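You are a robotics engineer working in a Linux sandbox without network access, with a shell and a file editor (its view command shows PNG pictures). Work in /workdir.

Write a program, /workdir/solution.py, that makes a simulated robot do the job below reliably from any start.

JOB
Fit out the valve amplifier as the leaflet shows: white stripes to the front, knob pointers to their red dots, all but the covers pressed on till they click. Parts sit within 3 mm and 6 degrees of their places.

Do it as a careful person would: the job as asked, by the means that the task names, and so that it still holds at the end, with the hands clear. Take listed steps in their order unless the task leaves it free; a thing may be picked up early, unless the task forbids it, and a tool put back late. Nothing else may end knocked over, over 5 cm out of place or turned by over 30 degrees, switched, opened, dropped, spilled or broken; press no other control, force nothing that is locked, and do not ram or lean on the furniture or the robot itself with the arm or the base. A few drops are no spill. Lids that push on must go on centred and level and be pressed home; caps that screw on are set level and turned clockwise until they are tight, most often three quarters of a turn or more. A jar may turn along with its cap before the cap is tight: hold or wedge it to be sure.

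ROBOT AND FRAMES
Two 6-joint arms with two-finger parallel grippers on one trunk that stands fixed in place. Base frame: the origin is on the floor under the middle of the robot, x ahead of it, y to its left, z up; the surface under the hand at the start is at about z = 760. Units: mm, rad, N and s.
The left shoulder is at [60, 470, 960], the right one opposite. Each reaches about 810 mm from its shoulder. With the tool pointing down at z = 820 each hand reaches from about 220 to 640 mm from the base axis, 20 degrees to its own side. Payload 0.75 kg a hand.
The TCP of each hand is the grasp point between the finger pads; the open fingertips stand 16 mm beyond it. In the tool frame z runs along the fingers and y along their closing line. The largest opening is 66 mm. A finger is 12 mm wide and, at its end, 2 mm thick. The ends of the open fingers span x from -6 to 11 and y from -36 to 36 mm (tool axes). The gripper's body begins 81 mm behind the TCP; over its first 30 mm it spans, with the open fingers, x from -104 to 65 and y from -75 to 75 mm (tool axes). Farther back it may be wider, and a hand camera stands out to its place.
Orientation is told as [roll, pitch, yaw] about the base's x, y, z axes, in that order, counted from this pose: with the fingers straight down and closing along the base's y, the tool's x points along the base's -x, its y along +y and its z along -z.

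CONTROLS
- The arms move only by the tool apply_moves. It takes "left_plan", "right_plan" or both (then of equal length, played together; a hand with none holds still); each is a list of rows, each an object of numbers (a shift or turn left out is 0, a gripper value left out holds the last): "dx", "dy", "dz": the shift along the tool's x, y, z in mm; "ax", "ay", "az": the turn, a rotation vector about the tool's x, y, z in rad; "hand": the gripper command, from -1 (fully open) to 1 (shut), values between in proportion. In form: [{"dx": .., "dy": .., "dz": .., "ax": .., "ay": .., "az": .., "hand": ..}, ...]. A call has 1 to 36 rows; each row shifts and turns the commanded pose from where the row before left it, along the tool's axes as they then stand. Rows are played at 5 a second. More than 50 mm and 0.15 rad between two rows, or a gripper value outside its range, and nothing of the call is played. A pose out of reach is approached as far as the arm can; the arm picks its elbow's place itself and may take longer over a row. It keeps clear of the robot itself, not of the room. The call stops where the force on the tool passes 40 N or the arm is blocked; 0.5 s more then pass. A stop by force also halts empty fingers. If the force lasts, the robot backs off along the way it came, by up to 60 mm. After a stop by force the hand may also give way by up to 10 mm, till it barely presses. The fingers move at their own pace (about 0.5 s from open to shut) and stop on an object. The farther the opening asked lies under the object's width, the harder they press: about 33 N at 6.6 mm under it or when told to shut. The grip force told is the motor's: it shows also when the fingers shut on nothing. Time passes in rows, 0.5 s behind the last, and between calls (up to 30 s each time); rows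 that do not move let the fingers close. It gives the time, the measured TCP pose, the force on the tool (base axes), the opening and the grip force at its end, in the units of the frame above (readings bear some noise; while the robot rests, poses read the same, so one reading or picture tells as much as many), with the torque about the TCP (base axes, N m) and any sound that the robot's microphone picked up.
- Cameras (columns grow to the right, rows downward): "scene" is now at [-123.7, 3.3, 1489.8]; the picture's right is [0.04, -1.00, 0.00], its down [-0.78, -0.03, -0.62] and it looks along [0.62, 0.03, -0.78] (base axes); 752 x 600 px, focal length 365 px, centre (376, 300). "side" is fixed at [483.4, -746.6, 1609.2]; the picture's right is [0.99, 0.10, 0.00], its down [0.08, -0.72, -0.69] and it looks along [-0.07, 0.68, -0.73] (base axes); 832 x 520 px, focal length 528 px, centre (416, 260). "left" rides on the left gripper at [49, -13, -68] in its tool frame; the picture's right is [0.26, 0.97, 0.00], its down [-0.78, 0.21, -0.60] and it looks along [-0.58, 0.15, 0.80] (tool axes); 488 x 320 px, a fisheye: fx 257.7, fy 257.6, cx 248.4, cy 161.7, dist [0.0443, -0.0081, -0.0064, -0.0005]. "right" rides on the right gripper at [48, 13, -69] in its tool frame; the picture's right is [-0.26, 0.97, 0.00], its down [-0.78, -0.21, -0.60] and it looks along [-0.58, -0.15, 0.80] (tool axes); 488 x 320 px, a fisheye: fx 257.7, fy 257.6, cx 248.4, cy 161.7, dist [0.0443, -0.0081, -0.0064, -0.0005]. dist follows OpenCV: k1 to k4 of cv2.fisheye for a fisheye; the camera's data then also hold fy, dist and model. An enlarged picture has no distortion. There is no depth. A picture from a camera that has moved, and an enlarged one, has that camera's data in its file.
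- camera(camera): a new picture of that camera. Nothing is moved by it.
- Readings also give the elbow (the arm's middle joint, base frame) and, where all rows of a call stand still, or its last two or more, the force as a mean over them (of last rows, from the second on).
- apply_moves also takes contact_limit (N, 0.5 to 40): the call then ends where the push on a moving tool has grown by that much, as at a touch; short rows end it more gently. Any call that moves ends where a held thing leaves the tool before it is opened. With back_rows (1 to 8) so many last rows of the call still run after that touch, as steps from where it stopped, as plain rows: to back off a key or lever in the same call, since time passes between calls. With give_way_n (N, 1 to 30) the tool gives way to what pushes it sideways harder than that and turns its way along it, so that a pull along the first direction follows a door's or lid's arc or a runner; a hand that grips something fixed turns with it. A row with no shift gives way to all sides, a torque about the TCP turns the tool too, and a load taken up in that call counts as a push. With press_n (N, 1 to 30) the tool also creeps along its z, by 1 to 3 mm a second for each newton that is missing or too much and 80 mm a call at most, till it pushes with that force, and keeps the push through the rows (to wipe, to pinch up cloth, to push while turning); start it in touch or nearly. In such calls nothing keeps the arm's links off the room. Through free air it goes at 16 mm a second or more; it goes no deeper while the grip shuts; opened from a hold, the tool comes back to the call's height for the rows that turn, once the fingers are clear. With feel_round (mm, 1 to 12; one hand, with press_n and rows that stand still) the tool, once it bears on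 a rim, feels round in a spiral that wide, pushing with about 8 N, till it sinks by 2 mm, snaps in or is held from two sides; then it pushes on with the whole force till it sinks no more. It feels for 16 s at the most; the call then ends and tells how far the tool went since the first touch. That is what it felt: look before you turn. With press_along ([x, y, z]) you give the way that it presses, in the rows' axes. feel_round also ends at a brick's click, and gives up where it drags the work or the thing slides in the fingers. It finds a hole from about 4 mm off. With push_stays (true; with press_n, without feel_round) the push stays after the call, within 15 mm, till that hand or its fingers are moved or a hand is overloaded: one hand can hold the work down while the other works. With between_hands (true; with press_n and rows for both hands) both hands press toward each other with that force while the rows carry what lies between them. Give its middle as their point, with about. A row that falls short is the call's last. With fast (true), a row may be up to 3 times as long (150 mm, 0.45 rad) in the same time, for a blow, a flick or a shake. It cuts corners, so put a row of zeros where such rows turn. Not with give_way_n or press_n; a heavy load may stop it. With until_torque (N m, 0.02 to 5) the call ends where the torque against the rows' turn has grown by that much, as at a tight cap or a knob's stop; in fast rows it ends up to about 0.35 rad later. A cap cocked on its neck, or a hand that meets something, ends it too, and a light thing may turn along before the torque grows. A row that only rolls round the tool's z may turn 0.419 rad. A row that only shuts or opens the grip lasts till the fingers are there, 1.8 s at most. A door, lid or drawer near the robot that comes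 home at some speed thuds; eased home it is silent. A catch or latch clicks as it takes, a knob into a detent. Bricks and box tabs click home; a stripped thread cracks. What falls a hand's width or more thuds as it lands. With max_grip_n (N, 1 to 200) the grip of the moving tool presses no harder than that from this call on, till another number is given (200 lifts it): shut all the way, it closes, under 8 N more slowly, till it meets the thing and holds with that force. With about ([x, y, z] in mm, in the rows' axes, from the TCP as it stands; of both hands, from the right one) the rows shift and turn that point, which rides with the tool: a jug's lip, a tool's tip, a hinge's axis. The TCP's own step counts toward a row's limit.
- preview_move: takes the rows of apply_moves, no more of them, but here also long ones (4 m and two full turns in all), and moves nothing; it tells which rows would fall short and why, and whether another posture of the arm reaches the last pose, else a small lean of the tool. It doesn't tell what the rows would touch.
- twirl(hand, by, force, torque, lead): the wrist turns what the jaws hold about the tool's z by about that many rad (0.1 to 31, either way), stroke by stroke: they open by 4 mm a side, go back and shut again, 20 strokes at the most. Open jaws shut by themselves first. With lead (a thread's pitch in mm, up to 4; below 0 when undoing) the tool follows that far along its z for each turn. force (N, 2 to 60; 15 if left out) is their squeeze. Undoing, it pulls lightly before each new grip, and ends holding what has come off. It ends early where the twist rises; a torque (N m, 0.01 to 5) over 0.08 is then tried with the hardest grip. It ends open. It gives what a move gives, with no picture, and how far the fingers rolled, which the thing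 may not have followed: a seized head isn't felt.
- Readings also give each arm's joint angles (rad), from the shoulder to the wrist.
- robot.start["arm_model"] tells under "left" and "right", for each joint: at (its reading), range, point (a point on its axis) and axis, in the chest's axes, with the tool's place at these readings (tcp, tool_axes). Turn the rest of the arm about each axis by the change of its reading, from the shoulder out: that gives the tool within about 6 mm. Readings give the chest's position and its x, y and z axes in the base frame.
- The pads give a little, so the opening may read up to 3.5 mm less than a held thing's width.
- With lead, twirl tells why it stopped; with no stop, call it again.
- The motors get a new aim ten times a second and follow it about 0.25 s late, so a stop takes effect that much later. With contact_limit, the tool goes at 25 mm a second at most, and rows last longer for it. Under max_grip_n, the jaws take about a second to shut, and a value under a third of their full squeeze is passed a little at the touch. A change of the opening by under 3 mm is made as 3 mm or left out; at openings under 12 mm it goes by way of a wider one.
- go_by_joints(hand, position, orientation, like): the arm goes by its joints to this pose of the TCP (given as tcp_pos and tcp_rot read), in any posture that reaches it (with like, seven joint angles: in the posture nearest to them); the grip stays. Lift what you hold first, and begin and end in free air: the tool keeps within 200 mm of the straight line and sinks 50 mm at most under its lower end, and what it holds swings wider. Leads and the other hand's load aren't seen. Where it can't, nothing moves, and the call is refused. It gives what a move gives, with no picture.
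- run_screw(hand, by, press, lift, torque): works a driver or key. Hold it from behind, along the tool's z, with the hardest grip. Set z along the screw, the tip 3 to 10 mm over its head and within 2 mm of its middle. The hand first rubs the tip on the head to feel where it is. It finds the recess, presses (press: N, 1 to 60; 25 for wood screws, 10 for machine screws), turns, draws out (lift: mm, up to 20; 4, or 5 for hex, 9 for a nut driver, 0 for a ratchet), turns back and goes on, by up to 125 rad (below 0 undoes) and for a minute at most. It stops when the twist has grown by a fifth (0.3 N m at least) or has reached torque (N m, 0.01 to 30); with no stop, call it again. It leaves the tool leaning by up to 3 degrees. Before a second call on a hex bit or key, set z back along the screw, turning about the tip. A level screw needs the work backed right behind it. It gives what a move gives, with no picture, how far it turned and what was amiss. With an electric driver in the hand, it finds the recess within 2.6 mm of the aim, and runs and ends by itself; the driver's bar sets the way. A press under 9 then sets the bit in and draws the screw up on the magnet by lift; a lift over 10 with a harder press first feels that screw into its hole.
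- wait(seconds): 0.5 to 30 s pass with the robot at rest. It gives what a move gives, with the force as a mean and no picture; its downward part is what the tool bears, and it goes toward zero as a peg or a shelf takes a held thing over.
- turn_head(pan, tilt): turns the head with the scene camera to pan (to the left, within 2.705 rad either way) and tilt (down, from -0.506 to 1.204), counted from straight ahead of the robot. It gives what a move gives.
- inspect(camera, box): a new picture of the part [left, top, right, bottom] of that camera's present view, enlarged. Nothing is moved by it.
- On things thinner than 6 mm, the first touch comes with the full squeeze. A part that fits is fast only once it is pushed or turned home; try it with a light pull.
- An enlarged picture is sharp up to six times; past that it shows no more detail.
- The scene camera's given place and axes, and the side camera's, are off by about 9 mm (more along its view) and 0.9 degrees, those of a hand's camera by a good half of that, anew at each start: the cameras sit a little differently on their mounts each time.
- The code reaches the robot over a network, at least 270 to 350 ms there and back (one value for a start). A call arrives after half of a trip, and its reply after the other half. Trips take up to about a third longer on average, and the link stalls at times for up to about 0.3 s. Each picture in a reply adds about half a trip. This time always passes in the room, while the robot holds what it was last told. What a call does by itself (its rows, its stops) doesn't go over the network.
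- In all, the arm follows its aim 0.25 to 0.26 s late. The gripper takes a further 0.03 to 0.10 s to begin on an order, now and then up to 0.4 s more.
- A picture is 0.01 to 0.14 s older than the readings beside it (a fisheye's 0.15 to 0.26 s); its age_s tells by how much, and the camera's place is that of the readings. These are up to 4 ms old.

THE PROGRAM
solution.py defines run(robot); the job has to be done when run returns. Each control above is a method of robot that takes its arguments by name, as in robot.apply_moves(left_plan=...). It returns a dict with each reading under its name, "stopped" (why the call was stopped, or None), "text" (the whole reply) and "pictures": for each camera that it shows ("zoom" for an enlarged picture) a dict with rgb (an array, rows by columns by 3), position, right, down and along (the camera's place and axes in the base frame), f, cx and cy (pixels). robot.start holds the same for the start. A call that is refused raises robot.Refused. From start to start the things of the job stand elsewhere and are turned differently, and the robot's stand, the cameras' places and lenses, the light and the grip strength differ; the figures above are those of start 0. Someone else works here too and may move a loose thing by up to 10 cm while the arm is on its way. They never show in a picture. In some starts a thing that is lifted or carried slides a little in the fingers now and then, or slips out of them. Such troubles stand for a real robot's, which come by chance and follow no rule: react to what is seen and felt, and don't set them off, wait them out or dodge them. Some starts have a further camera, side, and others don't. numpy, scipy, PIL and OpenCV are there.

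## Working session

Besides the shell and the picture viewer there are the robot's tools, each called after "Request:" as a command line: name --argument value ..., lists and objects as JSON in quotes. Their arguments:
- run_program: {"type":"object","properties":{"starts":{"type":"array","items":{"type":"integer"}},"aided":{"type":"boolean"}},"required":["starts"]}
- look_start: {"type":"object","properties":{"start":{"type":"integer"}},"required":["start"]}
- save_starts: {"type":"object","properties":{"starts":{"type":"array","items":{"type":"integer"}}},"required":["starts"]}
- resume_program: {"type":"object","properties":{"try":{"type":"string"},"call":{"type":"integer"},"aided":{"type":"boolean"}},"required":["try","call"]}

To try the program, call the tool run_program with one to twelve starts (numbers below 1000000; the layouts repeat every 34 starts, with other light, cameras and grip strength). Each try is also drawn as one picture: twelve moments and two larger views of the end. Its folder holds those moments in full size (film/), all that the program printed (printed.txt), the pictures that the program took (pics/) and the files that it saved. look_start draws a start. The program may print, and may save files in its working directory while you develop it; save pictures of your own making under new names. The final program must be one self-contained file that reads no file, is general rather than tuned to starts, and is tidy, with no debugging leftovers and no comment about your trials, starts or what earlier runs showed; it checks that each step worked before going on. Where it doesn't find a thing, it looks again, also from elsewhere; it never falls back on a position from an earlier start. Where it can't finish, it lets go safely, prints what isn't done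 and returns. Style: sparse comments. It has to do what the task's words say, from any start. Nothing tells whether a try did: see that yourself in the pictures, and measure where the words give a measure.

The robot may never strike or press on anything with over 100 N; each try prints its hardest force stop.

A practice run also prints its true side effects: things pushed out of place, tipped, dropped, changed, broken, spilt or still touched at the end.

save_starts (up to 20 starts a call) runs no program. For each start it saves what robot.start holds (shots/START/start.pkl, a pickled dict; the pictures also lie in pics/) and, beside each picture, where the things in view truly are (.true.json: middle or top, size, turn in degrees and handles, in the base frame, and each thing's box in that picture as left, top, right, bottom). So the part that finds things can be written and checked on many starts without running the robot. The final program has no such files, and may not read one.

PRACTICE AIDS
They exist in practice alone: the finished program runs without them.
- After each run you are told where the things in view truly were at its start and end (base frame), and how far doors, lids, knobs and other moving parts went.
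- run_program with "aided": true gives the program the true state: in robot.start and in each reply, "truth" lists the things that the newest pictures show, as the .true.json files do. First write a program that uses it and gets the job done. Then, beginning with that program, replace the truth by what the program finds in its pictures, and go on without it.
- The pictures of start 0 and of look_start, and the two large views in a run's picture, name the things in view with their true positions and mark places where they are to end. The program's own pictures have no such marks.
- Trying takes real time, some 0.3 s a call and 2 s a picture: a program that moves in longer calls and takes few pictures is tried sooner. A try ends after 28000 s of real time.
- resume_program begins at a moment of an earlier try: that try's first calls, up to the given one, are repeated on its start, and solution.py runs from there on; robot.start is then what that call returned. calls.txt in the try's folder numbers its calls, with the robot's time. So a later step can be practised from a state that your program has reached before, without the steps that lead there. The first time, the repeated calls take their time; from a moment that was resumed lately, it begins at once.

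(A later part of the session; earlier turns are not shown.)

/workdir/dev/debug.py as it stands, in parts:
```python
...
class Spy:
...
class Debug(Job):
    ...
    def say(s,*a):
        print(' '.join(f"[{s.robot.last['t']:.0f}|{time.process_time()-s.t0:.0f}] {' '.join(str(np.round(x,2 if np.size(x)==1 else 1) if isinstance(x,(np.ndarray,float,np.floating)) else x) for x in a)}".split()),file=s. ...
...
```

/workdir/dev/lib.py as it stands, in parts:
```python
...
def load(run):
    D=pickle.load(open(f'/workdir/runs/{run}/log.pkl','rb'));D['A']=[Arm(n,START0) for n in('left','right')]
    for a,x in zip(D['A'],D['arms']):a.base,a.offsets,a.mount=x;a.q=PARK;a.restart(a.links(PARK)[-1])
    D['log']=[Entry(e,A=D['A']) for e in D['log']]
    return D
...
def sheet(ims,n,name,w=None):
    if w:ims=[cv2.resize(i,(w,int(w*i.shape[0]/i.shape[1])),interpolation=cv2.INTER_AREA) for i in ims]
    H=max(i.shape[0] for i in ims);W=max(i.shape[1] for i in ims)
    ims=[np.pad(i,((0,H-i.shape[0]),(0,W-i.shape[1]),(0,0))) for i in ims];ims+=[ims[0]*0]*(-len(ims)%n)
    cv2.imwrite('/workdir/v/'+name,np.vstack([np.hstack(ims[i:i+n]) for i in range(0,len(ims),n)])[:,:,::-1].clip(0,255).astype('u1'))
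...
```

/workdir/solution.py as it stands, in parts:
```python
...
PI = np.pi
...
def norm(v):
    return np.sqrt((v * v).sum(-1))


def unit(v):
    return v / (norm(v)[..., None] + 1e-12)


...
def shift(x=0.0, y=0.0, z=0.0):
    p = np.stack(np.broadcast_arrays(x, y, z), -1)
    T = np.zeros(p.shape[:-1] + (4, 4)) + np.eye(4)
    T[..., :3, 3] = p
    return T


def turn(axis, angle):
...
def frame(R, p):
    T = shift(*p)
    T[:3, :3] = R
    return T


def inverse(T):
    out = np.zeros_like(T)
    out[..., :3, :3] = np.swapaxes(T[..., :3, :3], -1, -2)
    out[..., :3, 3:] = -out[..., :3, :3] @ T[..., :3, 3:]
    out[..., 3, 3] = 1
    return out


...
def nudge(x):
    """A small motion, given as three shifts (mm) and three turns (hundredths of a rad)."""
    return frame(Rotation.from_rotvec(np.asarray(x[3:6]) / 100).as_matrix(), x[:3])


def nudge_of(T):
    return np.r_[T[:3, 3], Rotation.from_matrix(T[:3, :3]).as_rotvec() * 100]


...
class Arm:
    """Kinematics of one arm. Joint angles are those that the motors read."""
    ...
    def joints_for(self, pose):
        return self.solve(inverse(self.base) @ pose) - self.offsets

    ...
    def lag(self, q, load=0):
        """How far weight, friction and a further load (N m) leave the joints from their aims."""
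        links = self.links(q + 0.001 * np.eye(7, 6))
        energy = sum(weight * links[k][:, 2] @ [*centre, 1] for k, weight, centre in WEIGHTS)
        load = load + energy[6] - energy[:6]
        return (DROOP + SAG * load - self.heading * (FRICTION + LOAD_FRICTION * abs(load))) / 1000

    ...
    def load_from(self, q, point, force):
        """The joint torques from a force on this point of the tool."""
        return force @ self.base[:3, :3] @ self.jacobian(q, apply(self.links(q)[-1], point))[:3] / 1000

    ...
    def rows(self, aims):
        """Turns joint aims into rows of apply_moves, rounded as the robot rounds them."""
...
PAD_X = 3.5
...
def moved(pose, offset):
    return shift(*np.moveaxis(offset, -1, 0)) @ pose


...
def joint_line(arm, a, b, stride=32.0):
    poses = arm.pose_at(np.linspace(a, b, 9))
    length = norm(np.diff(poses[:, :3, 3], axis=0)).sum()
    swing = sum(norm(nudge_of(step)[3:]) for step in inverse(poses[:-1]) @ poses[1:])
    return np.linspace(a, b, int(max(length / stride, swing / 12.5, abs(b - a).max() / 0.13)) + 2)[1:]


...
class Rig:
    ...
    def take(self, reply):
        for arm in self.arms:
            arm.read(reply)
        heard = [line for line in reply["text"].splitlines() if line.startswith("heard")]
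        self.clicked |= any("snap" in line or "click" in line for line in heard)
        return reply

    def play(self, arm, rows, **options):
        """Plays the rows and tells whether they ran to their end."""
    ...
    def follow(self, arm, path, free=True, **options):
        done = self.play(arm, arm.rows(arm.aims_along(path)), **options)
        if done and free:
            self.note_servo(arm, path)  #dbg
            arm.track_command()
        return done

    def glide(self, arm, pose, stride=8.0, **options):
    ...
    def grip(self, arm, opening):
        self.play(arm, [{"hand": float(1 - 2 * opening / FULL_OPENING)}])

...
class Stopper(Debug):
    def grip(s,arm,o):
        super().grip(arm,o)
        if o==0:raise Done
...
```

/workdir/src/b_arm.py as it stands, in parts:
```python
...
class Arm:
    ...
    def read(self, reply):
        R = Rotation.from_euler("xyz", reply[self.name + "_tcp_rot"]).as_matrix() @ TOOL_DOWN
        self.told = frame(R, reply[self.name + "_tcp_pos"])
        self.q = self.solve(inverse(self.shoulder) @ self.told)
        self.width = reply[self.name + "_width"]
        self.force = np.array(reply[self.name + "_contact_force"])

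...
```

Request:
run_program --starts '[37,4,7,9,44,23]' --aided true

```text
start 37: the program ran to its end; ended at 150 s after 73 calls; force stops 0; side effects: amp power1 is still touched; picture: runs/015_start37/film.png
truly, at the start (base frame, mm): transformer cover middle [474.0, -333.0, 792.0], turned -105.0 degrees; transformer cover middle [474.0, -424.0, 792.0], turned -89.0 degrees; power valve middle [286.0, 266.0, 811.0], turned -87.0 degrees; power valve middle [368.0, 190.0, 811.0], turned -65.0 degrees; power valve middle [387.0, 126.0, 811.0], turned -87.0 degrees; power valve middle [479.0, 202.0, 811.0], turned -87.0 degrees; driver valve middle [292.0, 122.0, 799.0], turned -87.0 degrees; driver valve middle [381.0, 270.0, 799.0], turned -87.0 degrees; rectifier valve middle [482.0, 130.0, 817.0], turned -87.0 degrees; capacitor middle [259.0, 171.0, 783.0], turned -132.0 degrees; capacitor middle [505.0, 280.0, 783.0], turned -160.0 degrees; valve shield middle [387.0, -263.0, 786.0], turned -110.0 degrees; valve shield middle [366.0, -483.0, 786.0], turned 0.0 degrees; amplifier knob middle [287.0, -301.0, 776.0], turned -89.0 degrees; amplifier knob middle [270.0, -351.0, 776.0], turned -66.0 degrees; amplifier knob middle [289.0, -441.0, 776.0], turned -89.0 degrees
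truly, at the end (base frame, mm): transformer cover middle [474.0, -333.0, 792.0], turned -105.0 degrees; transformer cover middle [474.0, -424.0, 792.0], turned -89.0 degrees; power valve middle [286.0, 266.0, 811.0], turned -87.0 degrees; power valve middle [368.0, 188.0, 812.0], turned -64.0 degrees; power valve middle [387.0, 126.0, 811.0], turned -87.0 degrees; power valve middle [479.0, 202.0, 811.0], turned -87.0 degrees; driver valve middle [292.0, 122.0, 799.0], turned -87.0 degrees; driver valve middle [381.0, 270.0, 799.0], turned -87.0 degrees; rectifier valve middle [482.0, 130.0, 817.0], turned -87.0 degrees; capacitor middle [258.0, 171.0, 783.0], turned -135.0 degrees; capacitor middle [505.0, 280.0, 783.0], turned -160.0 degrees; valve shield middle [387.0, -263.0, 786.0], turned -110.0 degrees; valve shield middle [366.0, -483.0, 786.0], turned 0.0 degrees; amplifier knob middle [287.0, -301.0, 776.0], turned -89.0 degrees; amplifier knob middle [270.0, -351.0, 776.0], turned -66.0 degrees; amplifier knob middle [289.0, -441.0, 776.0], turned -89.0 degrees

start 4: the program ran to its end; ended at 153 s after 73 calls; force stops 0; side effects: amp power1 is still touched; picture: runs/015_start4/film.png
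truly, at the start (base frame, mm): transformer cover middle [531.0, -219.0, 792.0], turned -31.0 degrees; transformer cover middle [520.0, -315.0, 792.0], turned -90.0 degrees; power valve middle [335.0, 388.0, 811.0], turned -90.0 degrees; power valve middle [439.0, 300.0, 813.0], turned 72.0 degrees; power valve middle [430.0, 244.0, 811.0], turned -90.0 degrees; power valve middle [525.0, 316.0, 811.0], turned -90.0 degrees; driver valve middle [335.0, 244.0, 799.0], turned -90.0 degrees; driver valve middle [430.0, 388.0, 799.0], turned -90.0 degrees; rectifier valve middle [525.0, 244.0, 817.0], turned -90.0 degrees; capacitor middle [379.0, 311.0, 783.0], turned -110.0 degrees; capacitor middle [486.0, 401.0, 783.0], turned 20.0 degrees; valve shield middle [432.0, -146.0, 787.0], turned 80.0 degrees; valve shield middle [434.0, -260.0, 786.0], turned -62.0 degrees; amplifier knob middle [335.0, -190.0, 776.0], turned -90.0 degrees; amplifier knob middle [335.0, -260.0, 776.0], turned -90.0 degrees; amplifier knob middle [351.0, -342.0, 776.0], turned 44.0 degrees
truly, at the end (base frame, mm): transformer cover middle [531.0, -219.0, 792.0], turned -31.0 degrees; transformer cover middle [520.0, -315.0, 792.0], turned -90.0 degrees; power valve middle [335.0, 388.0, 811.0], turned -90.0 degrees; power valve middle [437.0, 300.0, 813.0], turned 72.0 degrees; power valve middle [430.0, 244.0, 811.0], turned -90.0 degrees; power valve middle [525.0, 316.0, 811.0], turned -90.0 degrees; driver valve middle [335.0, 244.0, 799.0], turned -90.0 degrees; driver valve middle [430.0, 388.0, 799.0], turned -90.0 degrees; rectifier valve middle [525.0, 244.0, 817.0], turned -90.0 degrees; capacitor middle [379.0, 311.0, 783.0], turned -109.0 degrees; capacitor middle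 [486.0, 401.0, 783.0], turned 20.0 degrees; valve shield middle [432.0, -146.0, 787.0], turned 80.0 degrees; valve shield middle [434.0, -260.0, 786.0], turned -62.0 degrees; amplifier knob middle [335.0, -190.0, 776.0], turned -90.0 degrees; amplifier knob middle [335.0, -260.0, 776.0], turned -90.0 degrees; amplifier knob middle [351.0, -342.0, 776.0], turned 44.0 degrees

start 7: the program ran to its end; ended at 149 s after 71 calls; force stops 0; side effects: amp rect0 is still touched; picture: runs/015_start7/film.png
truly, at the start (base frame, mm): transformer cover middle [574.0, -189.0, 792.0], turned -87.0 degrees; transformer cover middle [580.0, -299.0, 792.0], turned -87.0 degrees; power valve middle [393.0, 392.0, 811.0], turned -93.0 degrees; power valve middle [484.0, 315.0, 811.0], turned -93.0 degrees; power valve middle [479.0, 243.0, 811.0], turned -93.0 degrees; power valve middle [578.0, 309.0, 811.0], turned -93.0 degrees; driver valve middle [423.0, 186.0, 775.0], turned -62.0 degrees; driver valve middle [488.0, 387.0, 799.0], turned -93.0 degrees; rectifier valve middle [560.0, 224.0, 817.0], turned 112.0 degrees; capacitor middle [417.0, 298.0, 783.0], turned -7.0 degrees; capacitor middle [536.0, 303.0, 783.0], turned 7.0 degrees; valve shield middle [474.0, -193.0, 786.0], turned -131.0 degrees; valve shield middle [513.0, -348.0, 786.0], turned 156.0 degrees; amplifier knob middle [388.0, -184.0, 776.0], turned -87.0 degrees; amplifier knob middle [402.0, -247.0, 776.0], turned -135.0 degrees; amplifier knob middle [396.0, -323.0, 776.0], turned -87.0 degrees
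truly, at the end (base frame, mm): transformer cover middle [574.0, -189.0, 792.0], turned -87.0 degrees; transformer cover middle [580.0, -299.0, 792.0], turned -87.0 degrees; power valve middle [393.0, 392.0, 811.0], turned -93.0 degrees; power valve middle [484.0, 315.0, 811.0], turned -93.0 degrees; power valve middle [480.0, 243.0, 811.0], turned -93.0 degrees; power valve middle [578.0, 310.0, 811.0], turned -93.0 degrees; driver valve middle [423.0, 186.0, 775.0], turned -62.0 degrees; driver valve middle [488.0, 387.0, 799.0], turned -93.0 degrees; rectifier valve middle [560.0, 224.0, 817.0], turned 112.0 degrees; capacitor middle [417.0, 298.0, 783.0], turned -7.0 degrees; capacitor middle [536.0, 303.0, 783.0], turned 7.0 degrees; valve shield middle [474.0, -193.0, 786.0], turned -131.0 degrees; valve shield middle [513.0, -348.0, 786.0], turned 156.0 degrees; amplifier knob middle [388.0, -184.0, 776.0], turned -87.0 degrees; amplifier knob middle [402.0, -247.0, 776.0], turned -135.0 degrees; amplifier knob middle [396.0, -323.0, 776.0], turned -87.0 degrees

start 9: the program ran to its end; ended at 143 s after 73 calls; force stops 0; side effects: amp cell0 is still touched; picture: runs/015_start9/film.png
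truly, at the start (base frame, mm): transformer cover middle [469.0, -205.0, 792.0], turned -92.0 degrees; transformer cover middle [454.0, -295.0, 792.0], turned -56.0 degrees; power valve middle [295.0, 365.0, 811.0], turned -88.0 degrees; power valve middle [393.0, 296.0, 811.0], turned -88.0 degrees; power valve middle [395.0, 224.0, 811.0], turned -88.0 degrees; power valve middle [493.0, 316.0, 813.0], turned -155.0 degrees; driver valve middle [300.0, 221.0, 799.0], turned -88.0 degrees; driver valve middle [390.0, 368.0, 799.0], turned -88.0 degrees; rectifier valve middle [490.0, 227.0, 817.0], turned -88.0 degrees; capacitor middle [316.0, 278.0, 801.0], turned -101.0 degrees; capacitor middle [443.0, 298.0, 783.0], turned -23.0 degrees; valve shield middle [354.0, -245.0, 787.0], turned -131.0 degrees; valve shield middle [373.0, -361.0, 787.0], turned 95.0 degrees; amplifier knob middle [285.0, -185.0, 776.0], turned -92.0 degrees; amplifier knob middle [283.0, -255.0, 776.0], turned -92.0 degrees; amplifier knob middle [281.0, -325.0, 776.0], turned -92.0 degrees
truly, at the end (base frame, mm): transformer cover middle [469.0, -205.0, 792.0], turned -92.0 degrees; transformer cover middle [454.0, -295.0, 792.0], turned -56.0 degrees; power valve middle [295.0, 365.0, 811.0], turned -88.0 degrees; power valve middle [393.0, 296.0, 811.0], turned -88.0 degrees; power valve middle [395.0, 224.0, 811.0], turned -88.0 degrees; power valve middle [493.0, 316.0, 813.0], turned -155.0 degrees; driver valve middle [300.0, 221.0, 799.0], turned -88.0 degrees; driver valve middle [390.0, 368.0, 799.0], turned -88.0 degrees; rectifier valve middle [490.0, 227.0, 817.0], turned -88.0 degrees; capacitor middle [316.0, 278.0, 801.0], turned -101.0 degrees; capacitor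 middle [443.0, 298.0, 783.0], turned -23.0 degrees; valve shield middle [354.0, -245.0, 787.0], turned -131.0 degrees; valve shield middle [373.0, -361.0, 787.0], turned 95.0 degrees; amplifier knob middle [285.0, -185.0, 776.0], turned -92.0 degrees; amplifier knob middle [283.0, -255.0, 776.0], turned -92.0 degrees; amplifier knob middle [281.0, -325.0, 776.0], turned -92.0 degrees

start 44: the program ran to its end; ended at 139 s after 69 calls; force stops 0; side effects: amp driver0 is still touched; picture: runs/015_start44/film.png
truly, at the start (base frame, mm): transformer cover middle [587.0, -231.0, 792.0], turned -101.0 degrees; transformer cover middle [566.0, -339.0, 792.0], turned -101.0 degrees; power valve middle [414.0, 376.0, 811.0], turned -88.0 degrees; power valve middle [511.0, 307.0, 811.0], turned -88.0 degrees; power valve middle [468.0, 245.0, 783.0], turned 163.0 degrees; power valve middle [606.0, 310.0, 811.0], turned -88.0 degrees; driver valve middle [425.0, 249.0, 799.0], turned -158.0 degrees; driver valve middle [509.0, 379.0, 799.0], turned -88.0 degrees; rectifier valve middle [608.0, 238.0, 817.0], turned -88.0 degrees; capacitor middle [416.0, 304.0, 801.0], turned -88.0 degrees; capacitor middle [611.0, 398.0, 803.0], turned -156.0 degrees; valve shield middle [513.0, -186.0, 786.0], turned 73.0 degrees; valve shield middle [475.0, -374.0, 786.0], turned -3.0 degrees; amplifier knob middle [409.0, -181.0, 776.0], turned -101.0 degrees; amplifier knob middle [395.0, -250.0, 776.0], turned -101.0 degrees; amplifier knob middle [382.0, -319.0, 776.0], turned -101.0 degrees
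truly, at the end (base frame, mm): transformer cover middle [587.0, -231.0, 792.0], turned -101.0 degrees; transformer cover middle [566.0, -339.0, 792.0], turned -101.0 degrees; power valve middle [414.0, 376.0, 811.0], turned -88.0 degrees; power valve middle [511.0, 307.0, 811.0], turned -88.0 degrees; power valve middle [467.0, 246.0, 783.0], turned 163.0 degrees; power valve middle [605.0, 310.0, 811.0], turned -88.0 degrees; driver valve middle [425.0, 249.0, 799.0], turned -158.0 degrees; driver valve middle [509.0, 379.0, 799.0], turned -88.0 degrees; rectifier valve middle [607.0, 238.0, 817.0], turned -88.0 degrees; capacitor middle [416.0, 304.0, 801.0], turned -88.0 degrees; capacitor middle [611.0, 398.0, 803.0], turned -156.0 degrees; valve shield middle [513.0, -186.0, 786.0], turned 73.0 degrees; valve shield middle [475.0, -374.0, 786.0], turned -3.0 degrees; amplifier knob middle [409.0, -181.0, 776.0], turned -101.0 degrees; amplifier knob middle [395.0, -250.0, 776.0], turned -101.0 degrees; amplifier knob middle [382.0, -319.0, 776.0], turned -101.0 degrees

start 23: the program ran to its end; ended at 140 s after 70 calls; force stops 0; side effects: amp rect0 is still touched; picture: runs/015_start23/film.png
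truly, at the start (base frame, mm): transformer cover middle [576.0, -261.0, 792.0], turned -90.0 degrees; transformer cover middle [577.0, -371.0, 792.0], turned -90.0 degrees; power valve middle [398.0, 294.0, 782.0], turned -61.0 degrees; power valve middle [478.0, 255.0, 811.0], turned -85.0 degrees; power valve middle [483.0, 183.0, 811.0], turned -85.0 degrees; power valve middle [572.0, 263.0, 811.0], turned -85.0 degrees; driver valve middle [389.0, 176.0, 799.0], turned -85.0 degrees; driver valve middle [472.0, 327.0, 799.0], turned -85.0 degrees; rectifier valve middle [559.0, 189.0, 817.0], turned -62.0 degrees; capacitor middle [383.0, 247.0, 801.0], turned -85.0 degrees; capacitor middle [509.0, 341.0, 783.0], turned 152.0 degrees; valve shield middle [506.0, -221.0, 786.0], turned 49.0 degrees; valve shield middle [509.0, -396.0, 786.0], turned -168.0 degrees; amplifier knob middle [406.0, -264.0, 776.0], turned -129.0 degrees; amplifier knob middle [392.0, -317.0, 776.0], turned -90.0 degrees; amplifier knob middle [395.0, -406.0, 776.0], turned 79.0 degrees
truly, at the end (base frame, mm): transformer cover middle [576.0, -261.0, 792.0], turned -90.0 degrees; transformer cover middle [577.0, -371.0, 792.0], turned -90.0 degrees; power valve middle [398.0, 294.0, 783.0], turned -61.0 degrees; power valve middle [478.0, 255.0, 811.0], turned -85.0 degrees; power valve middle [483.0, 183.0, 811.0], turned -85.0 degrees; power valve middle [572.0, 263.0, 811.0], turned -85.0 degrees; driver valve middle [389.0, 176.0, 799.0], turned -85.0 degrees; driver valve middle [472.0, 327.0, 799.0], turned -85.0 degrees; rectifier valve middle [559.0, 189.0, 817.0], turned -62.0 degrees; capacitor middle [383.0, 247.0, 801.0], turned -85.0 degrees; capacitor middle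 [509.0, 341.0, 783.0], turned 152.0 degrees; valve shield middle [506.0, -221.0, 786.0], turned 49.0 degrees; valve shield middle [509.0, -396.0, 786.0], turned -168.0 degrees; amplifier knob middle [406.0, -264.0, 776.0], turned -129.0 degrees; amplifier knob middle [392.0, -317.0, 776.0], turned -90.0 degrees; amplifier knob middle [395.0, -406.0, 776.0], turned 79.0 degrees
```

```bash
cd /workdir && grep -h -E "pick|settled|valve|capac" runs/015_*/notes.txt | cut -c1-120; cat > dev/mk11.py <<'EOF'
import pickle,glob,base64,sys
S=[pickle.load(open(f,'rb'))['state'] for f in sorted(glob.glob('/workdir/runs/015_*/log.pkl'))]
print('import base64;STATES=pickle.loads(base64.b64decode(%r))'%base64.b64encode(pickle.dumps(S)))
print('''
class R(Debug):
    def __init__(s,robot):
        s.f=open('notes.txt','w');s.t0=0;s.servo=[];s.robot=Spy(robot,s);s.clicked=False
        st=min(STATES,key=lambda x:norm(x['arms'][0]['told'][:3,3]-robot.start['left_tcp_pos']))
        s.arms=[Arm.__new__(Arm) for _ in range(2)]
        for a,d in zip(s.arms,st['arms']):a.__dict__.update(d);a.part=None
        s.a=s.arms[0];s.T0=s.a.pose;s.P=shift(*st['part'][1][:3,3]);s.me=np.array(st['truth']['centre']);s.ref=s.now()
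        s.k=norm(np.array([t['centre'] for t in s.ref])-s.me).argmin();s.say(st['part'][0],'tool',s.T0[:3,:3].ravel())
    def now(s):return [t for t in s.robot.inspect(camera='scene',box=[120,170,400,400])['truth'] if t['name'] in('power valve','driver valve','rectifier valve','capacitor')]
    def rep(s,tag):
        n=s.now();N=np.array([t['centre'] for t in n]);ix=[norm(N-t['centre']).argmin() for t in s.ref];d=N[ix]-[t['centre'] for t in s.ref];o=d[[i for i,t in enumerate(s.ref) if i!=s.k and t['tilt']<20]];m=n[ix[s.k]]
        s.say(tag,'part',d[s.k],'tilt',m['tilt'],'yaw',m['yaw']-s.ref[s.k]['yaw'],'tray up',o[:,2].max(),'xy',norm(o[:,:2]).max(),'F',s.a.force);return o[:,2].max()
    def go(s,keys,n=4):
        keys=np.array(keys,float);x=np.concatenate([np.linspace(a,b,n+1)[1:] for a,b in zip(keys,keys[1:])])
        s.follow(s.a,s.a.joints_for(np.array([s.P@nudge(k*[1,1,1,1.745,1.745,1.745])@inverse(s.P)@s.T0 for k in x])),free=False)
    def test(s,z0=0):
        s.go([[0,0,z0,0,0,0],[0,0,16,0,0,0]]);up=s.rep('TEST')
        if up<1.5:return True
        s.go([[0,0,16,0,0,0],[0,0,6,0,0,0]])
''')
EOF
cat > dev/e11.py <<'EOF'
def run(robot):
    s=R(robot)
    if s.test():return
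    for ax,amp in((5,15),(3,10),(4,10),(5,30),(3,20),(4,20)):
        b=np.array([0,0,6.,0,0,0]);e=np.eye(6)[ax]*amp
        s.go([b,b+e]);s.rep(f'ax{ax} +{amp}');s.go([b+e,b,b-e]);s.rep(f'ax{ax} -{amp}');s.go([b-e,b,b+e,b,b-e,b])
        if s.test(6):return
EOF
(cat src/*.py dev/debug.py; python3 dev/mk11.py; cat dev/e11.py) > solution.py
```

```text
[120|8] rectifier valve [-1. 71.]
[137|8] pick pick [-1.3 1.2 -2. -0.2 -0.3 -0.1]
[138|8] settled 1 [-0.3 -0.4 0.6]
[132|8] power valve [-1. 61.]
[149|8] pick pick [-0.5 0.3 0.2 0.1 -0.2 0. ]
[149|8] settled 0 [-0.4 -0.4 -0.2]
[136|8] power valve [-1. 61.]
[152|8] pick pick [ 0.2 0.8 0.5 -0.1 -0.1 -0. ]
[152|8] settled 0 [-0.8 -0.3 -0.5]
[124|7] driver valve [-1. 52.]
[138|7] pick pick [-0.5 -0.1 0.3 -0.4 -0.2 -0.1]
[138|7] settled 0 [ 0.4 0.4 -0.3]
[131|8] rectifier valve [-1. 71.]
[147|8] pick pick [-0.3 -0.3 0.4 0. 0.1 0.2]
[147|8] settled 0 [ 0.2 -0.4 -0.4]
[128|7] capacitor [-1. 50.]
[142|7] pick pick [ 0.2 -0.5 -0.3 0.1 -0. 0.2]
[142|7] settled 0 [-0.5 -0.2 0.3]
```

Request:
resume_program --try "015_start37" --call 73 --aided true

```text
start 37: the program ran to its end; ended at 237 s after 51 calls; force stops 0; side effects: amp power1 is still touched; picture: runs/016_start37/film.png
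truly, at the start (base frame, mm): transformer cover middle [474.0, -333.0, 792.0], turned -105.0 degrees; transformer cover middle [474.0, -424.0, 792.0], turned -89.0 degrees; power valve middle [286.0, 266.0, 811.0], turned -87.0 degrees; power valve middle [368.0, 190.0, 811.0], turned -65.0 degrees; power valve middle [387.0, 126.0, 811.0], turned -87.0 degrees; power valve middle [479.0, 202.0, 811.0], turned -87.0 degrees; driver valve middle [292.0, 122.0, 799.0], turned -87.0 degrees; driver valve middle [381.0, 270.0, 799.0], turned -87.0 degrees; rectifier valve middle [482.0, 130.0, 817.0], turned -87.0 degrees; capacitor middle [259.0, 171.0, 783.0], turned -132.0 degrees; capacitor middle [505.0, 280.0, 783.0], turned -160.0 degrees; valve shield middle [387.0, -263.0, 786.0], turned -110.0 degrees; valve shield middle [366.0, -483.0, 786.0], turned 0.0 degrees; amplifier knob middle [287.0, -301.0, 776.0], turned -89.0 degrees; amplifier knob middle [270.0, -351.0, 776.0], turned -66.0 degrees; amplifier knob middle [289.0, -441.0, 776.0], turned -89.0 degrees
truly, at the end (base frame, mm): transformer cover middle [474.0, -333.0, 792.0], turned -105.0 degrees; transformer cover middle [474.0, -424.0, 792.0], turned -89.0 degrees; power valve middle [281.0, 271.0, 811.0], turned -91.0 degrees; power valve middle [362.0, 190.0, 820.0], turned -68.0 degrees; power valve middle [372.0, 125.0, 811.0], turned -91.0 degrees; power valve middle [469.0, 194.0, 811.0], turned -92.0 degrees; driver valve middle [278.0, 127.0, 799.0], turned -91.0 degrees; driver valve middle [376.0, 269.0, 799.0], turned -91.0 degrees; rectifier valve middle [468.0, 123.0, 817.0], turned -91.0 degrees; capacitor middle [241.0, 172.0, 783.0], turned -134.0 degrees; capacitor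 middle [674.0, 305.0, 775.0], turned -172.0 degrees; valve shield middle [387.0, -263.0, 786.0], turned -110.0 degrees; valve shield middle [366.0, -483.0, 786.0], turned 0.0 degrees; amplifier knob middle [287.0, -301.0, 776.0], turned -89.0 degrees; amplifier knob middle [270.0, -351.0, 776.0], turned -66.0 degrees; amplifier knob middle [289.0, -441.0, 776.0], turned -89.0 degrees
```

Request:
resume_program --try "015_start4" --call 73 --aided true

```text
start 4: the program ran to its end; ended at 244 s after 52 calls; force stops 0; side effects: amp power1 is still touched; picture: runs/017_start4/film.png
truly, at the start (base frame, mm): transformer cover middle [531.0, -219.0, 792.0], turned -31.0 degrees; transformer cover middle [520.0, -315.0, 792.0], turned -90.0 degrees; power valve middle [335.0, 388.0, 811.0], turned -90.0 degrees; power valve middle [439.0, 300.0, 813.0], turned 72.0 degrees; power valve middle [430.0, 244.0, 811.0], turned -90.0 degrees; power valve middle [525.0, 316.0, 811.0], turned -90.0 degrees; driver valve middle [335.0, 244.0, 799.0], turned -90.0 degrees; driver valve middle [430.0, 388.0, 799.0], turned -90.0 degrees; rectifier valve middle [525.0, 244.0, 817.0], turned -90.0 degrees; capacitor middle [379.0, 311.0, 783.0], turned -110.0 degrees; capacitor middle [486.0, 401.0, 783.0], turned 20.0 degrees; valve shield middle [432.0, -146.0, 787.0], turned 80.0 degrees; valve shield middle [434.0, -260.0, 786.0], turned -62.0 degrees; amplifier knob middle [335.0, -190.0, 776.0], turned -90.0 degrees; amplifier knob middle [335.0, -260.0, 776.0], turned -90.0 degrees; amplifier knob middle [351.0, -342.0, 776.0], turned 44.0 degrees
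truly, at the end (base frame, mm): transformer cover middle [531.0, -219.0, 792.0], turned -31.0 degrees; transformer cover middle [520.0, -315.0, 792.0], turned -90.0 degrees; power valve middle [307.0, 354.0, 811.0], turned -70.0 degrees; power valve middle [436.0, 306.0, 820.0], turned 89.0 degrees; power valve middle [446.0, 252.0, 811.0], turned -70.0 degrees; power valve middle [510.0, 352.0, 811.0], turned -70.0 degrees; driver valve middle [356.0, 219.0, 799.0], turned -70.0 degrees; driver valve middle [396.0, 387.0, 799.0], turned -70.0 degrees; rectifier valve middle [535.0, 284.0, 817.0], turned -70.0 degrees; capacitor middle [378.0, 307.0, 783.0], turned 64.0 degrees; capacitor middle [444.0, 419.0, 783.0], turned 42.0 degrees; valve shield middle [432.0, -146.0, 787.0], turned 80.0 degrees; valve shield middle [434.0, -260.0, 786.0], turned -62.0 degrees; amplifier knob middle [335.0, -190.0, 776.0], turned -90.0 degrees; amplifier knob middle [335.0, -260.0, 776.0], turned -90.0 degrees; amplifier knob middle [351.0, -342.0, 776.0], turned 44.0 degrees
```

Request:
resume_program --try "015_start7" --call 71 --aided true

```text
start 7: the program ran to its end; ended at 239 s after 52 calls; force stops 0; side effects: amp rect0 is still touched; picture: runs/018_start7/film.png
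truly, at the start (base frame, mm): transformer cover middle [574.0, -189.0, 792.0], turned -87.0 degrees; transformer cover middle [580.0, -299.0, 792.0], turned -87.0 degrees; power valve middle [393.0, 392.0, 811.0], turned -93.0 degrees; power valve middle [484.0, 315.0, 811.0], turned -93.0 degrees; power valve middle [479.0, 243.0, 811.0], turned -93.0 degrees; power valve middle [578.0, 309.0, 811.0], turned -93.0 degrees; driver valve middle [423.0, 186.0, 775.0], turned -62.0 degrees; driver valve middle [488.0, 387.0, 799.0], turned -93.0 degrees; rectifier valve middle [560.0, 224.0, 817.0], turned 112.0 degrees; capacitor middle [417.0, 298.0, 783.0], turned -7.0 degrees; capacitor middle [536.0, 303.0, 783.0], turned 7.0 degrees; valve shield middle [474.0, -193.0, 786.0], turned -131.0 degrees; valve shield middle [513.0, -348.0, 786.0], turned 156.0 degrees; amplifier knob middle [388.0, -184.0, 776.0], turned -87.0 degrees; amplifier knob middle [402.0, -247.0, 776.0], turned -135.0 degrees; amplifier knob middle [396.0, -323.0, 776.0], turned -87.0 degrees
truly, at the end (base frame, mm): transformer cover middle [574.0, -189.0, 792.0], turned -87.0 degrees; transformer cover middle [580.0, -299.0, 792.0], turned -87.0 degrees; power valve middle [366.0, 364.0, 811.0], turned -83.0 degrees; power valve middle [468.0, 301.0, 811.0], turned -81.0 degrees; power valve middle [476.0, 231.0, 811.0], turned -81.0 degrees; power valve middle [561.0, 312.0, 811.0], turned -79.0 degrees; driver valve middle [433.0, 175.0, 775.0], turned 87.0 degrees; driver valve middle [459.0, 373.0, 799.0], turned -82.0 degrees; rectifier valve middle [559.0, 223.0, 820.0], turned 120.0 degrees; capacitor middle [403.0, 273.0, 783.0], turned 175.0 degrees; capacitor middle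 [501.0, 291.0, 783.0], turned -168.0 degrees; valve shield middle [474.0, -193.0, 786.0], turned -131.0 degrees; valve shield middle [513.0, -348.0, 786.0], turned 156.0 degrees; amplifier knob middle [388.0, -184.0, 776.0], turned -87.0 degrees; amplifier knob middle [402.0, -247.0, 776.0], turned -135.0 degrees; amplifier knob middle [396.0, -323.0, 776.0], turned -87.0 degrees
```

```bash
cd /workdir && for d in runs/016_* runs/017_* runs/018_*; do echo $d; cat $d/notes.txt | cut -c1-150; done
```

```text
runs/016_start37
[150|0] power valve tool [ 1. 0.2 -0. 0.2 -1. -0. -0. 0. -1. ]
[152|0] TEST part [-2. 2. 7.] tilt 4 yaw -1.0 tray up 10.0 xy 3.61 F [ 0.3 -0.1 -11.9]
[156|0] ax5 +15 part [-2. 1. 1.] tilt 2 yaw 13.0 tray up 0.0 xy 9.85 F [-1. 1.2 -4.2]
[159|0] ax5 -15 part [-2. 2. 1.] tilt 1 yaw -5.0 tray up 0.0 xy 8.49 F [ 0.4 -3.1 -3.4]
[166|0] TEST part [-3. 2. 6.] tilt 2 yaw 5.0 tray up 6.0 xy 13.45 F [ -0.8 -0.4 -12.7]
[170|0] ax3 +10 part [ 0. -4. 2.] tilt 10 yaw 6.0 tray up 0.0 xy 12.73 F [-5.1 8.4 -0.8]
[173|0] ax3 -10 part [-1. 8. 3.] tilt 10 yaw 5.0 tray up 0.0 xy 12.73 F [ 4.6 -3.6 -1.6]
[180|1] TEST part [-2. 3. 7.] tilt 2 yaw 5.0 tray up 5.0 xy 12.17 F [ 0.6 0.6 -10.9]
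[184|1] ax4 +10 part [5. 1. 5.] tilt 12 yaw 5.0 tray up 0.0 xy 13.45 F [-8.6 6.5 4.3]
[187|1] ax4 -10 part [-7. 1. 4.] tilt 6 yaw 5.0 tray up 0.0 xy 13.45 F [ 3.6 -4.2 -2.7]
[194|1] TEST part [-2. 2. 8.] tilt 4 yaw 5.0 tray up 4.0 xy 13.6 F [ 1.3 1. -11.1]
[198|1] ax5 +30 part [-3. 0. 5.] tilt 2 yaw 16.0 tray up 0.0 xy 14.42 F [-8.3 10.7 6.5]
[201|1] ax5 -30 part [-3. 2. 5.] tilt 0 yaw -25.0 tray up 0.0 xy 34.21 F [ 0.2 -0.8 0. ]
[208|1] TEST part [-6. 0. 8.] tilt 2 yaw -4.0 tray up 4.0 xy 21.21 F [ 0.4 -0.5 -10.9]
[212|1] ax3 +20 part [ -5. -14. 3.] tilt 21 yaw -2.0 tray up 1.0 xy 14.14 F [-6.4 8.3 1.4]
[215|1] ax3 -20 part [-4. 13. 4.] tilt 20 yaw -3.0 tray up 0.0 xy 14.14 F [ 5.2 -4. -1.2]
[222|1] TEST part [-6. 1. 8.] tilt 3 yaw -4.0 tray up 4.0 xy 14.42 F [ 0.2 -0.1 -10.2]
[226|1] ax4 +20 part [8. 0. 5.] tilt 23 yaw -5.0 tray up 0.0 xy 13.6 F [-10.5 6.5 3.7]
[229|1] ax4 -20 part [-17. 1. 4.] tilt 15 yaw -5.0 tray up 0.0 xy 13.6 F [ 2.3 -0.9 3.3]
[236|1] TEST part [-6. 2. 8.] tilt 7 yaw -4.0 tray up 0.0 xy 15.65 F [ 1.3 -1. -12. ]
runs/017_start4
[153|0] power valve tool [ 0.2 -1. 0. -1. -0.2 0. -0. -0. -1. ]
[155|0] TEST part [-3. 2. 8.] tilt 1 yaw 0.0 tray up 10.0 xy 7.21 F [ -0.5 -0.4 -12.1]
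[159|0] ax5 +15 part [-2. 1. 0.] tilt 1 yaw 11.0 tray up 0.0 xy 19.1 F [ 0.6 0.3 -4.1]
[162|0] ax5 -15 part [-3. 1. 1.] tilt 0 yaw -15.0 tray up 0.0 xy 9.43 F [-5.9 1.9 -3.9]
[169|0] TEST part [-3. 1. 7.] tilt 1 yaw 3.0 tray up 9.0 xy 17.69 F [ -1.2 -0.1 -11.4]
[173|1] ax3 +10 part [-1. -5. 2.] tilt 7 yaw 3.0 tray up 0.0 xy 18.44 F [-8.8 5.9 -1.1]
[176|1] ax3 -10 part [-1. 6. 4.] tilt 10 yaw 3.0 tray up 0.0 xy 18.44 F [ 6.9 -3.1 -4.3]
[184|1] TEST part [-3. 1. 7.] tilt 0 yaw 3.0 tray up 4.0 xy 17.8 F [ -1.1 -0.2 -11.8]
[188|1] ax4 +10 part [5. 1. 3.] tilt 10 yaw 3.0 tray up 0.0 xy 18.38 F [-9.7 5.6 0.6]
[191|1] ax4 -10 part [-8. 1. 4.] tilt 10 yaw 3.0 tray up 0.0 xy 18.38 F [ 4.2 -1.7 0. ]
[198|1] TEST part [-3. 1. 7.] tilt 1 yaw 3.0 tray up 4.0 xy 17.8 F [ -0.3 0.9 -11.3]
[202|1] ax5 +30 part [-2. 2. 5.] tilt 1 yaw 13.0 tray up 0.0 xy 19.1 F [-3.8 2.4 2.2]
[205|1] ax5 -30 part [0. 3. 4.] tilt 1 yaw -11.0 tray up 0.0 xy 7.62 F [-9.8 3.1 2.8]
[212|1] TEST part [-4. 5. 7.] tilt 1 yaw 14.0 tray up 5.0 xy 41.04 F [ -1.3 0. -11.4]
[216|1] ax3 +20 part [-3. -6. 2.] tilt 16 yaw 14.0 tray up 0.0 xy 41.23 F [-10.1 8.2 2. ]
[220|1] ax3 -20 part [-1. 16. 4.] tilt 17 yaw 17.0 tray up 0.0 xy 41.23 F [-5.3 1.4 12.8]
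[227|1] TEST part [-4. 5. 7.] tilt 3 yaw 17.0 tray up 9.0 xy 43.19 F [ -0.1 -0.5 -11.5]
[231|1] ax4 +20 part [11. 5. 2.] tilt 22 yaw 17.0 tray up 6.0 xy 44.05 F [-10.3 2.9 0.2]
[234|1] ax4 -20 part [-12. 5. 8.] tilt 20 yaw 18.0 tray up 6.0 xy 44.05 F [ 3.6 -2.3 4.5]
[241|1] TEST part [ 0. 6. 14.] tilt 3 yaw 17.0 tray up 6.0 xy 44.05 F [-1.6 0.8 -4.5]
runs/018_start7
[148|0] rectifier valve tool [-1. 0.3 0. 0.3 1. -0. -0. -0. -1. ]
[151|0] TEST part [-2. 0. 7.] tilt 1 yaw 0.0 tray up 6.0 xy 3.0 F [ 0.8 -0.8 -8.6]
[154|0] ax5 +15 part [0. 0. 0.] tilt 1 yaw 3.0 tray up 0.0 xy 2.24 F [ 2.7 -1.1 -1.5]
[158|0] ax5 -15 part [-2. -3. 0.] tilt 0 yaw -11.0 tray up 0.0 xy 13.04 F [ 2.9 -3.8 -3.3]
[164|0] TEST part [-2. 0. 6.] tilt 0 yaw 4.0 tray up 5.0 xy 23.35 F [-0.5 0.4 -8.4]
[168|1] ax3 +10 part [-1. -9. 3.] tilt 9 yaw 5.0 tray up 22.0 xy 28.84 F [-14.3 9.3 -0.2]
[172|1] ax3 -10 part [-1. 4. 7.] tilt 5 yaw 4.0 tray up 6.0 xy 21.93 F [ 9.8 -6.2 1.2]
[179|1] TEST part [0. 1. 6.] tilt 1 yaw 5.0 tray up 5.0 xy 23.35 F [ 0.6 0.1 -7.9]
[183|1] ax4 +10 part [5. 0. 1.] tilt 3 yaw 6.0 tray up 0.0 xy 24.21 F [-0.5 0.3 3.5]
[186|1] ax4 -10 part [-6. 1. 1.] tilt 4 yaw 7.0 tray up 0.0 xy 31.83 F [14.1 -3.9 -3.5]
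[193|1] TEST part [-2. -1. 4.] tilt 2 yaw 7.0 tray up 2.0 xy 37.48 F [-0.7 -0.3 -8.8]
[197|1] ax5 +30 part [-1. -1. 1.] tilt 1 yaw 11.0 tray up 0.0 xy 38.21 F [ 6.7 -3.7 -1.2]
[200|1] ax5 -30 part [-3. 1. 1.] tilt 0 yaw -18.0 tray up 0.0 xy 38.29 F [11.9 -6.1 -2.2]
[208|1] TEST part [-2. 1. 5.] tilt 0 yaw 6.0 tray up 4.0 xy 20.62 F [-0.6 1. -9. ]
[212|1] ax3 +20 part [ -3. -15. 4.] tilt 15 yaw 6.0 tray up 44.0 xy 36.25 F [ 4.3 -1.8 11.5]
[215|1] ax3 -20 part [-1. 5. 15.] tilt 10 yaw 3.0 tray up 13.0 xy 16.28 F [ 7.8 -8.5 5.3]
[222|1] TEST part [-2. 3. 6.] tilt 2 yaw 4.0 tray up 4.0 xy 14.32 F [ 0.8 1. -8.4]
[226|1] ax4 +20 part [-17. 10. 2.] tilt 5 yaw 6.0 tray up 0.0 xy 25.18 F [11.4 -6. 11. ]
[229|1] ax4 -20 part [-16. 1. 1.] tilt 5 yaw 6.0 tray up 1.0 xy 31.76 F [10.9 -2.6 -3.4]
[236|1] TEST part [ 0. -1. 10.] tilt 5 yaw 8.0 tray up 7.0 xy 39.62 F [-2.5 1.3 -7.8]
```

```bash
cd /workdir && cat > dev/e11.py <<'EOF'
def run(robot):
    s=R(robot);a=s.a
    if abs(s.me[0]-368)<3:
        d=np.array([16,8,0.]);u=unit(d);s.grip(a,62);s.glide(a,moved(a.pose,60*Z))
        T=min((frame(np.c_[np.cross(k*u,-Z),k*u,-Z],s.P[:3,3]*[1,1,0]+d/2+u+27*Z)@shift(-PAD_X) for k in(1,-1)),key=lambda T:abs(a.joints_for(T)[5]-a.q[5]))
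        s.follow(a,joint_line(a,a.q,a.joints_for(moved(T,95*Z))));s.glide(a,T);s.rep('down');s.say((a.pose-T)[:3,3]);s.robot.camera(camera='left')
        s.grip(a,0);s.rep(f'shut {a.width}')
        for i in range(2):s.take(s.robot.wait(seconds=3));s.rep(f'shut {a.width}')
        for ax in(2,0,1):
            s.follow(a,a.joints_for(np.array([T@turn(ax,x) for x in .1*np.sin(np.arange(1,25)*PI/4)])),free=False);s.rep(f'wiggle {a.width}')
        s.robot.camera(camera='left');return
    u=unit(np.array([-.35,1,0]));w=np.cross(Z,u);tip=s.P[:3,3]+8*Z;h=inverse(a.pose)@s.P
    for th in(0,5,10,15,20,25,30,35):
        T=shift(*tip)@nudge(np.r_[0,0,0,w*th*1.745])@shift(*-tip)@s.T0;q=a.joints_for(T)
        load=a.load_from(q,h[:3,3],15*Z);a.heading=np.clip(-load/.3,-1,1)*.5
        s.play(a,a.rows(np.linspace(a.aim,q-a.lag(q,load),5)[1:]));s.rep(f'th {th}');s.say(nudge_of(inverse(T)@a.pose),a.width)
EOF
(cat src/*.py dev/debug.py; python3 dev/mk11.py; cat dev/e11.py) > solution.py
```

```text
(no output)
```

Request:
resume_program --try "015_start37" --call 73 --aided true

```text
start 37: the program ran to its end; ended at 197 s after 20 calls; force stops 0; side effects: amp left is still touched; amp power1 is still touched; picture: runs/019_start37/film.png
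truly, at the start (base frame, mm): transformer cover middle [474.0, -333.0, 792.0], turned -105.0 degrees; transformer cover middle [474.0, -424.0, 792.0], turned -89.0 degrees; power valve middle [286.0, 266.0, 811.0], turned -87.0 degrees; power valve middle [368.0, 190.0, 811.0], turned -65.0 degrees; power valve middle [387.0, 126.0, 811.0], turned -87.0 degrees; power valve middle [479.0, 202.0, 811.0], turned -87.0 degrees; driver valve middle [292.0, 122.0, 799.0], turned -87.0 degrees; driver valve middle [381.0, 270.0, 799.0], turned -87.0 degrees; rectifier valve middle [482.0, 130.0, 817.0], turned -87.0 degrees; capacitor middle [259.0, 171.0, 783.0], turned -132.0 degrees; capacitor middle [505.0, 280.0, 783.0], turned -160.0 degrees; valve shield middle [387.0, -263.0, 786.0], turned -110.0 degrees; valve shield middle [366.0, -483.0, 786.0], turned 0.0 degrees; amplifier knob middle [287.0, -301.0, 776.0], turned -89.0 degrees; amplifier knob middle [270.0, -351.0, 776.0], turned -66.0 degrees; amplifier knob middle [289.0, -441.0, 776.0], turned -89.0 degrees
truly, at the end (base frame, mm): transformer cover middle [474.0, -333.0, 792.0], turned -105.0 degrees; transformer cover middle [474.0, -424.0, 792.0], turned -89.0 degrees; power valve middle [281.0, 263.0, 811.0], turned -85.0 degrees; power valve middle [367.0, 191.0, 812.0], turned -58.0 degrees; power valve middle [388.0, 128.0, 811.0], turned -85.0 degrees; power valve middle [476.0, 208.0, 811.0], turned -85.0 degrees; driver valve middle [294.0, 120.0, 799.0], turned -85.0 degrees; driver valve middle [375.0, 271.0, 799.0], turned -85.0 degrees; rectifier valve middle [483.0, 137.0, 817.0], turned -85.0 degrees; capacitor middle [258.0, 167.0, 783.0], turned -132.0 degrees; capacitor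 middle [504.0, 290.0, 783.0], turned 30.0 degrees; valve shield middle [387.0, -263.0, 786.0], turned -110.0 degrees; valve shield middle [366.0, -483.0, 786.0], turned 0.0 degrees; amplifier knob middle [287.0, -301.0, 776.0], turned -89.0 degrees; amplifier knob middle [270.0, -351.0, 776.0], turned -66.0 degrees; amplifier knob middle [289.0, -441.0, 776.0], turned -89.0 degrees
```

Request:
resume_program --try "015_start7" --call 71 --aided true

```text
start 7: the program ran to its end; ended at 167 s after 17 calls; force stops 0; side effects: amp rect0 is still touched; amp power3 is still touched; picture: runs/020_start7/film.png
truly, at the start (base frame, mm): transformer cover middle [574.0, -189.0, 792.0], turned -87.0 degrees; transformer cover middle [580.0, -299.0, 792.0], turned -87.0 degrees; power valve middle [393.0, 392.0, 811.0], turned -93.0 degrees; power valve middle [484.0, 315.0, 811.0], turned -93.0 degrees; power valve middle [479.0, 243.0, 811.0], turned -93.0 degrees; power valve middle [578.0, 309.0, 811.0], turned -93.0 degrees; driver valve middle [423.0, 186.0, 775.0], turned -62.0 degrees; driver valve middle [488.0, 387.0, 799.0], turned -93.0 degrees; rectifier valve middle [560.0, 224.0, 817.0], turned 112.0 degrees; capacitor middle [417.0, 298.0, 783.0], turned -7.0 degrees; capacitor middle [536.0, 303.0, 783.0], turned 7.0 degrees; valve shield middle [474.0, -193.0, 786.0], turned -131.0 degrees; valve shield middle [513.0, -348.0, 786.0], turned 156.0 degrees; amplifier knob middle [388.0, -184.0, 776.0], turned -87.0 degrees; amplifier knob middle [402.0, -247.0, 776.0], turned -135.0 degrees; amplifier knob middle [396.0, -323.0, 776.0], turned -87.0 degrees
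truly, at the end (base frame, mm): transformer cover middle [574.0, -189.0, 792.0], turned -87.0 degrees; transformer cover middle [580.0, -299.0, 792.0], turned -87.0 degrees; power valve middle [393.0, 392.0, 811.0], turned -93.0 degrees; power valve middle [484.0, 315.0, 811.0], turned -93.0 degrees; power valve middle [480.0, 243.0, 811.0], turned -93.0 degrees; power valve middle [578.0, 310.0, 811.0], turned -93.0 degrees; driver valve middle [423.0, 186.0, 775.0], turned -62.0 degrees; driver valve middle [488.0, 387.0, 799.0], turned -93.0 degrees; rectifier valve middle [551.0, 244.0, 819.0], turned 113.0 degrees; capacitor middle [417.0, 299.0, 783.0], turned -6.0 degrees; capacitor middle [536.0, 303.0, 783.0], turned 7.0 degrees; valve shield middle [474.0, -193.0, 786.0], turned -131.0 degrees; valve shield middle [513.0, -348.0, 786.0], turned 156.0 degrees; amplifier knob middle [388.0, -184.0, 776.0], turned -87.0 degrees; amplifier knob middle [402.0, -247.0, 776.0], turned -135.0 degrees; amplifier knob middle [396.0, -323.0, 776.0], turned -87.0 degrees
```

```bash
cd /workdir && for d in runs/019_* runs/020_*; do echo $d; cat $d/notes.txt | cut -c1-150; done; cat > /tmp/q.py <<'EOF'
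exec(open('/workdir/dev/lib.py').read())
fs=sorted(glob.glob('runs/019_start37/pics/*left*.png'))[-2:]+sorted(glob.glob('runs/020_start7/pics/*zoom*.png'))[-4::3]
sheet([cv2.imread(f)[...,::-1]*1.3 for f in fs],2,'s.png',w=700)
EOF
python3 /tmp/q.py
```

```text
runs/019_start37
[150|0] power valve tool [ 1. 0.2 -0. 0.2 -1. -0. -0. 0. -1. ]
[162|0] down part [ 0. 2. -1.] tilt 0 yaw -1.0 tray up 0.0 xy 0.0 F [ 2.2 -1.3 3.4]
[162|0] [0. 0.1 0.2]
[169|0] shut 45.6 part [ 0. 2. -1.] tilt 1 yaw -2.0 tray up 0.0 xy 0.0 F [-2.7 1.8 4.1]
[173|0] shut 45.6 part [ 0. 2. -1.] tilt 1 yaw -2.0 tray up 0.0 xy 0.0 F [-2. 1.6 2.6]
[178|0] shut 45.6 part [ 0. 2. -1.] tilt 1 yaw -2.0 tray up 0.0 xy 1.0 F [-0.7 1.7 3. ]
[184|0] wiggle 45.6 part [-1. 3. 0.] tilt 1 yaw -1.0 tray up 0.0 xy 7.07 F [-3.9 3.4 -0.8]
[190|0] wiggle 45.2 part [0. 3. 0.] tilt 3 yaw 5.0 tray up 0.0 xy 6.4 F [-6.7 5.7 3.6]
[196|1] wiggle 45.6 part [-1. 3. 0.] tilt 1 yaw 6.0 tray up 0.0 xy 7.07 F [-4.9 5.2 3.4]
runs/020_start7
[148|0] rectifier valve tool [-1. 0.3 0. 0.3 1. -0. -0. -0. -1. ]
[151|0] th 0 part [0. 0. 0.] tilt 0 yaw 0.0 tray up 0.0 xy 0.0 F [ 8.8 -3.3 13.8]
[151|0] [ 0.2 0. 0.2 -0.2 -0.3 0.1] 34.0
[153|0] th 5 part [-1. 1. 0.] tilt 2 yaw 0.0 tray up 0.0 xy 0.0 F [10.4 -6.2 11.4]
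[153|0] [-1. -2.2 0.9 -0.8 -0. 0.7] 34.2
[155|0] th 10 part [-2. 3. 1.] tilt 4 yaw -1.0 tray up 0.0 xy 1.0 F [10.8 -7.1 13.1]
[155|0] [-1.7 -4.3 1.5 -1.1 0.2 1.6] 34.7
[157|0] th 15 part [-3. 5. 1.] tilt 8 yaw -2.0 tray up 0.0 xy 1.0 F [10.9 -6.7 11.8]
[157|0] [-1.5 -5.7 1.7 -1. -0.1 2. ] 35.0
[160|0] th 20 part [-5. 7. 2.] tilt 12 yaw -2.0 tray up 0.0 xy 1.0 F [ 9.8 -6.9 10.8]
[160|0] [-0.9 -6.8 1.3 -1. -0.1 2.3] 35.6
[162|0] th 25 part [-6. 11. 2.] tilt 17 yaw -2.0 tray up 0.0 xy 1.0 F [ 7.7 -6.2 13.1]
[162|0] [-1.1 -6.8 -0.1 -0. 0.2 2.2] 35.6
[164|0] th 30 part [-7. 15. 2.] tilt 22 yaw -2.0 tray up 0.0 xy 1.0 F [ 4.4 -4.5 15.4]
[164|0] [-1.7 -6.5 -1.1 0.3 0.6 2.1] 35.8
[167|0] th 35 part [-9. 20. 2.] tilt 29 yaw 0.0 tray up 0.0 xy 0.0 F [-1.3 0.7 18.4]
[167|0] [-1.4 -7.2 -2.8 0.3 -0.2 1.2] 35.8
```

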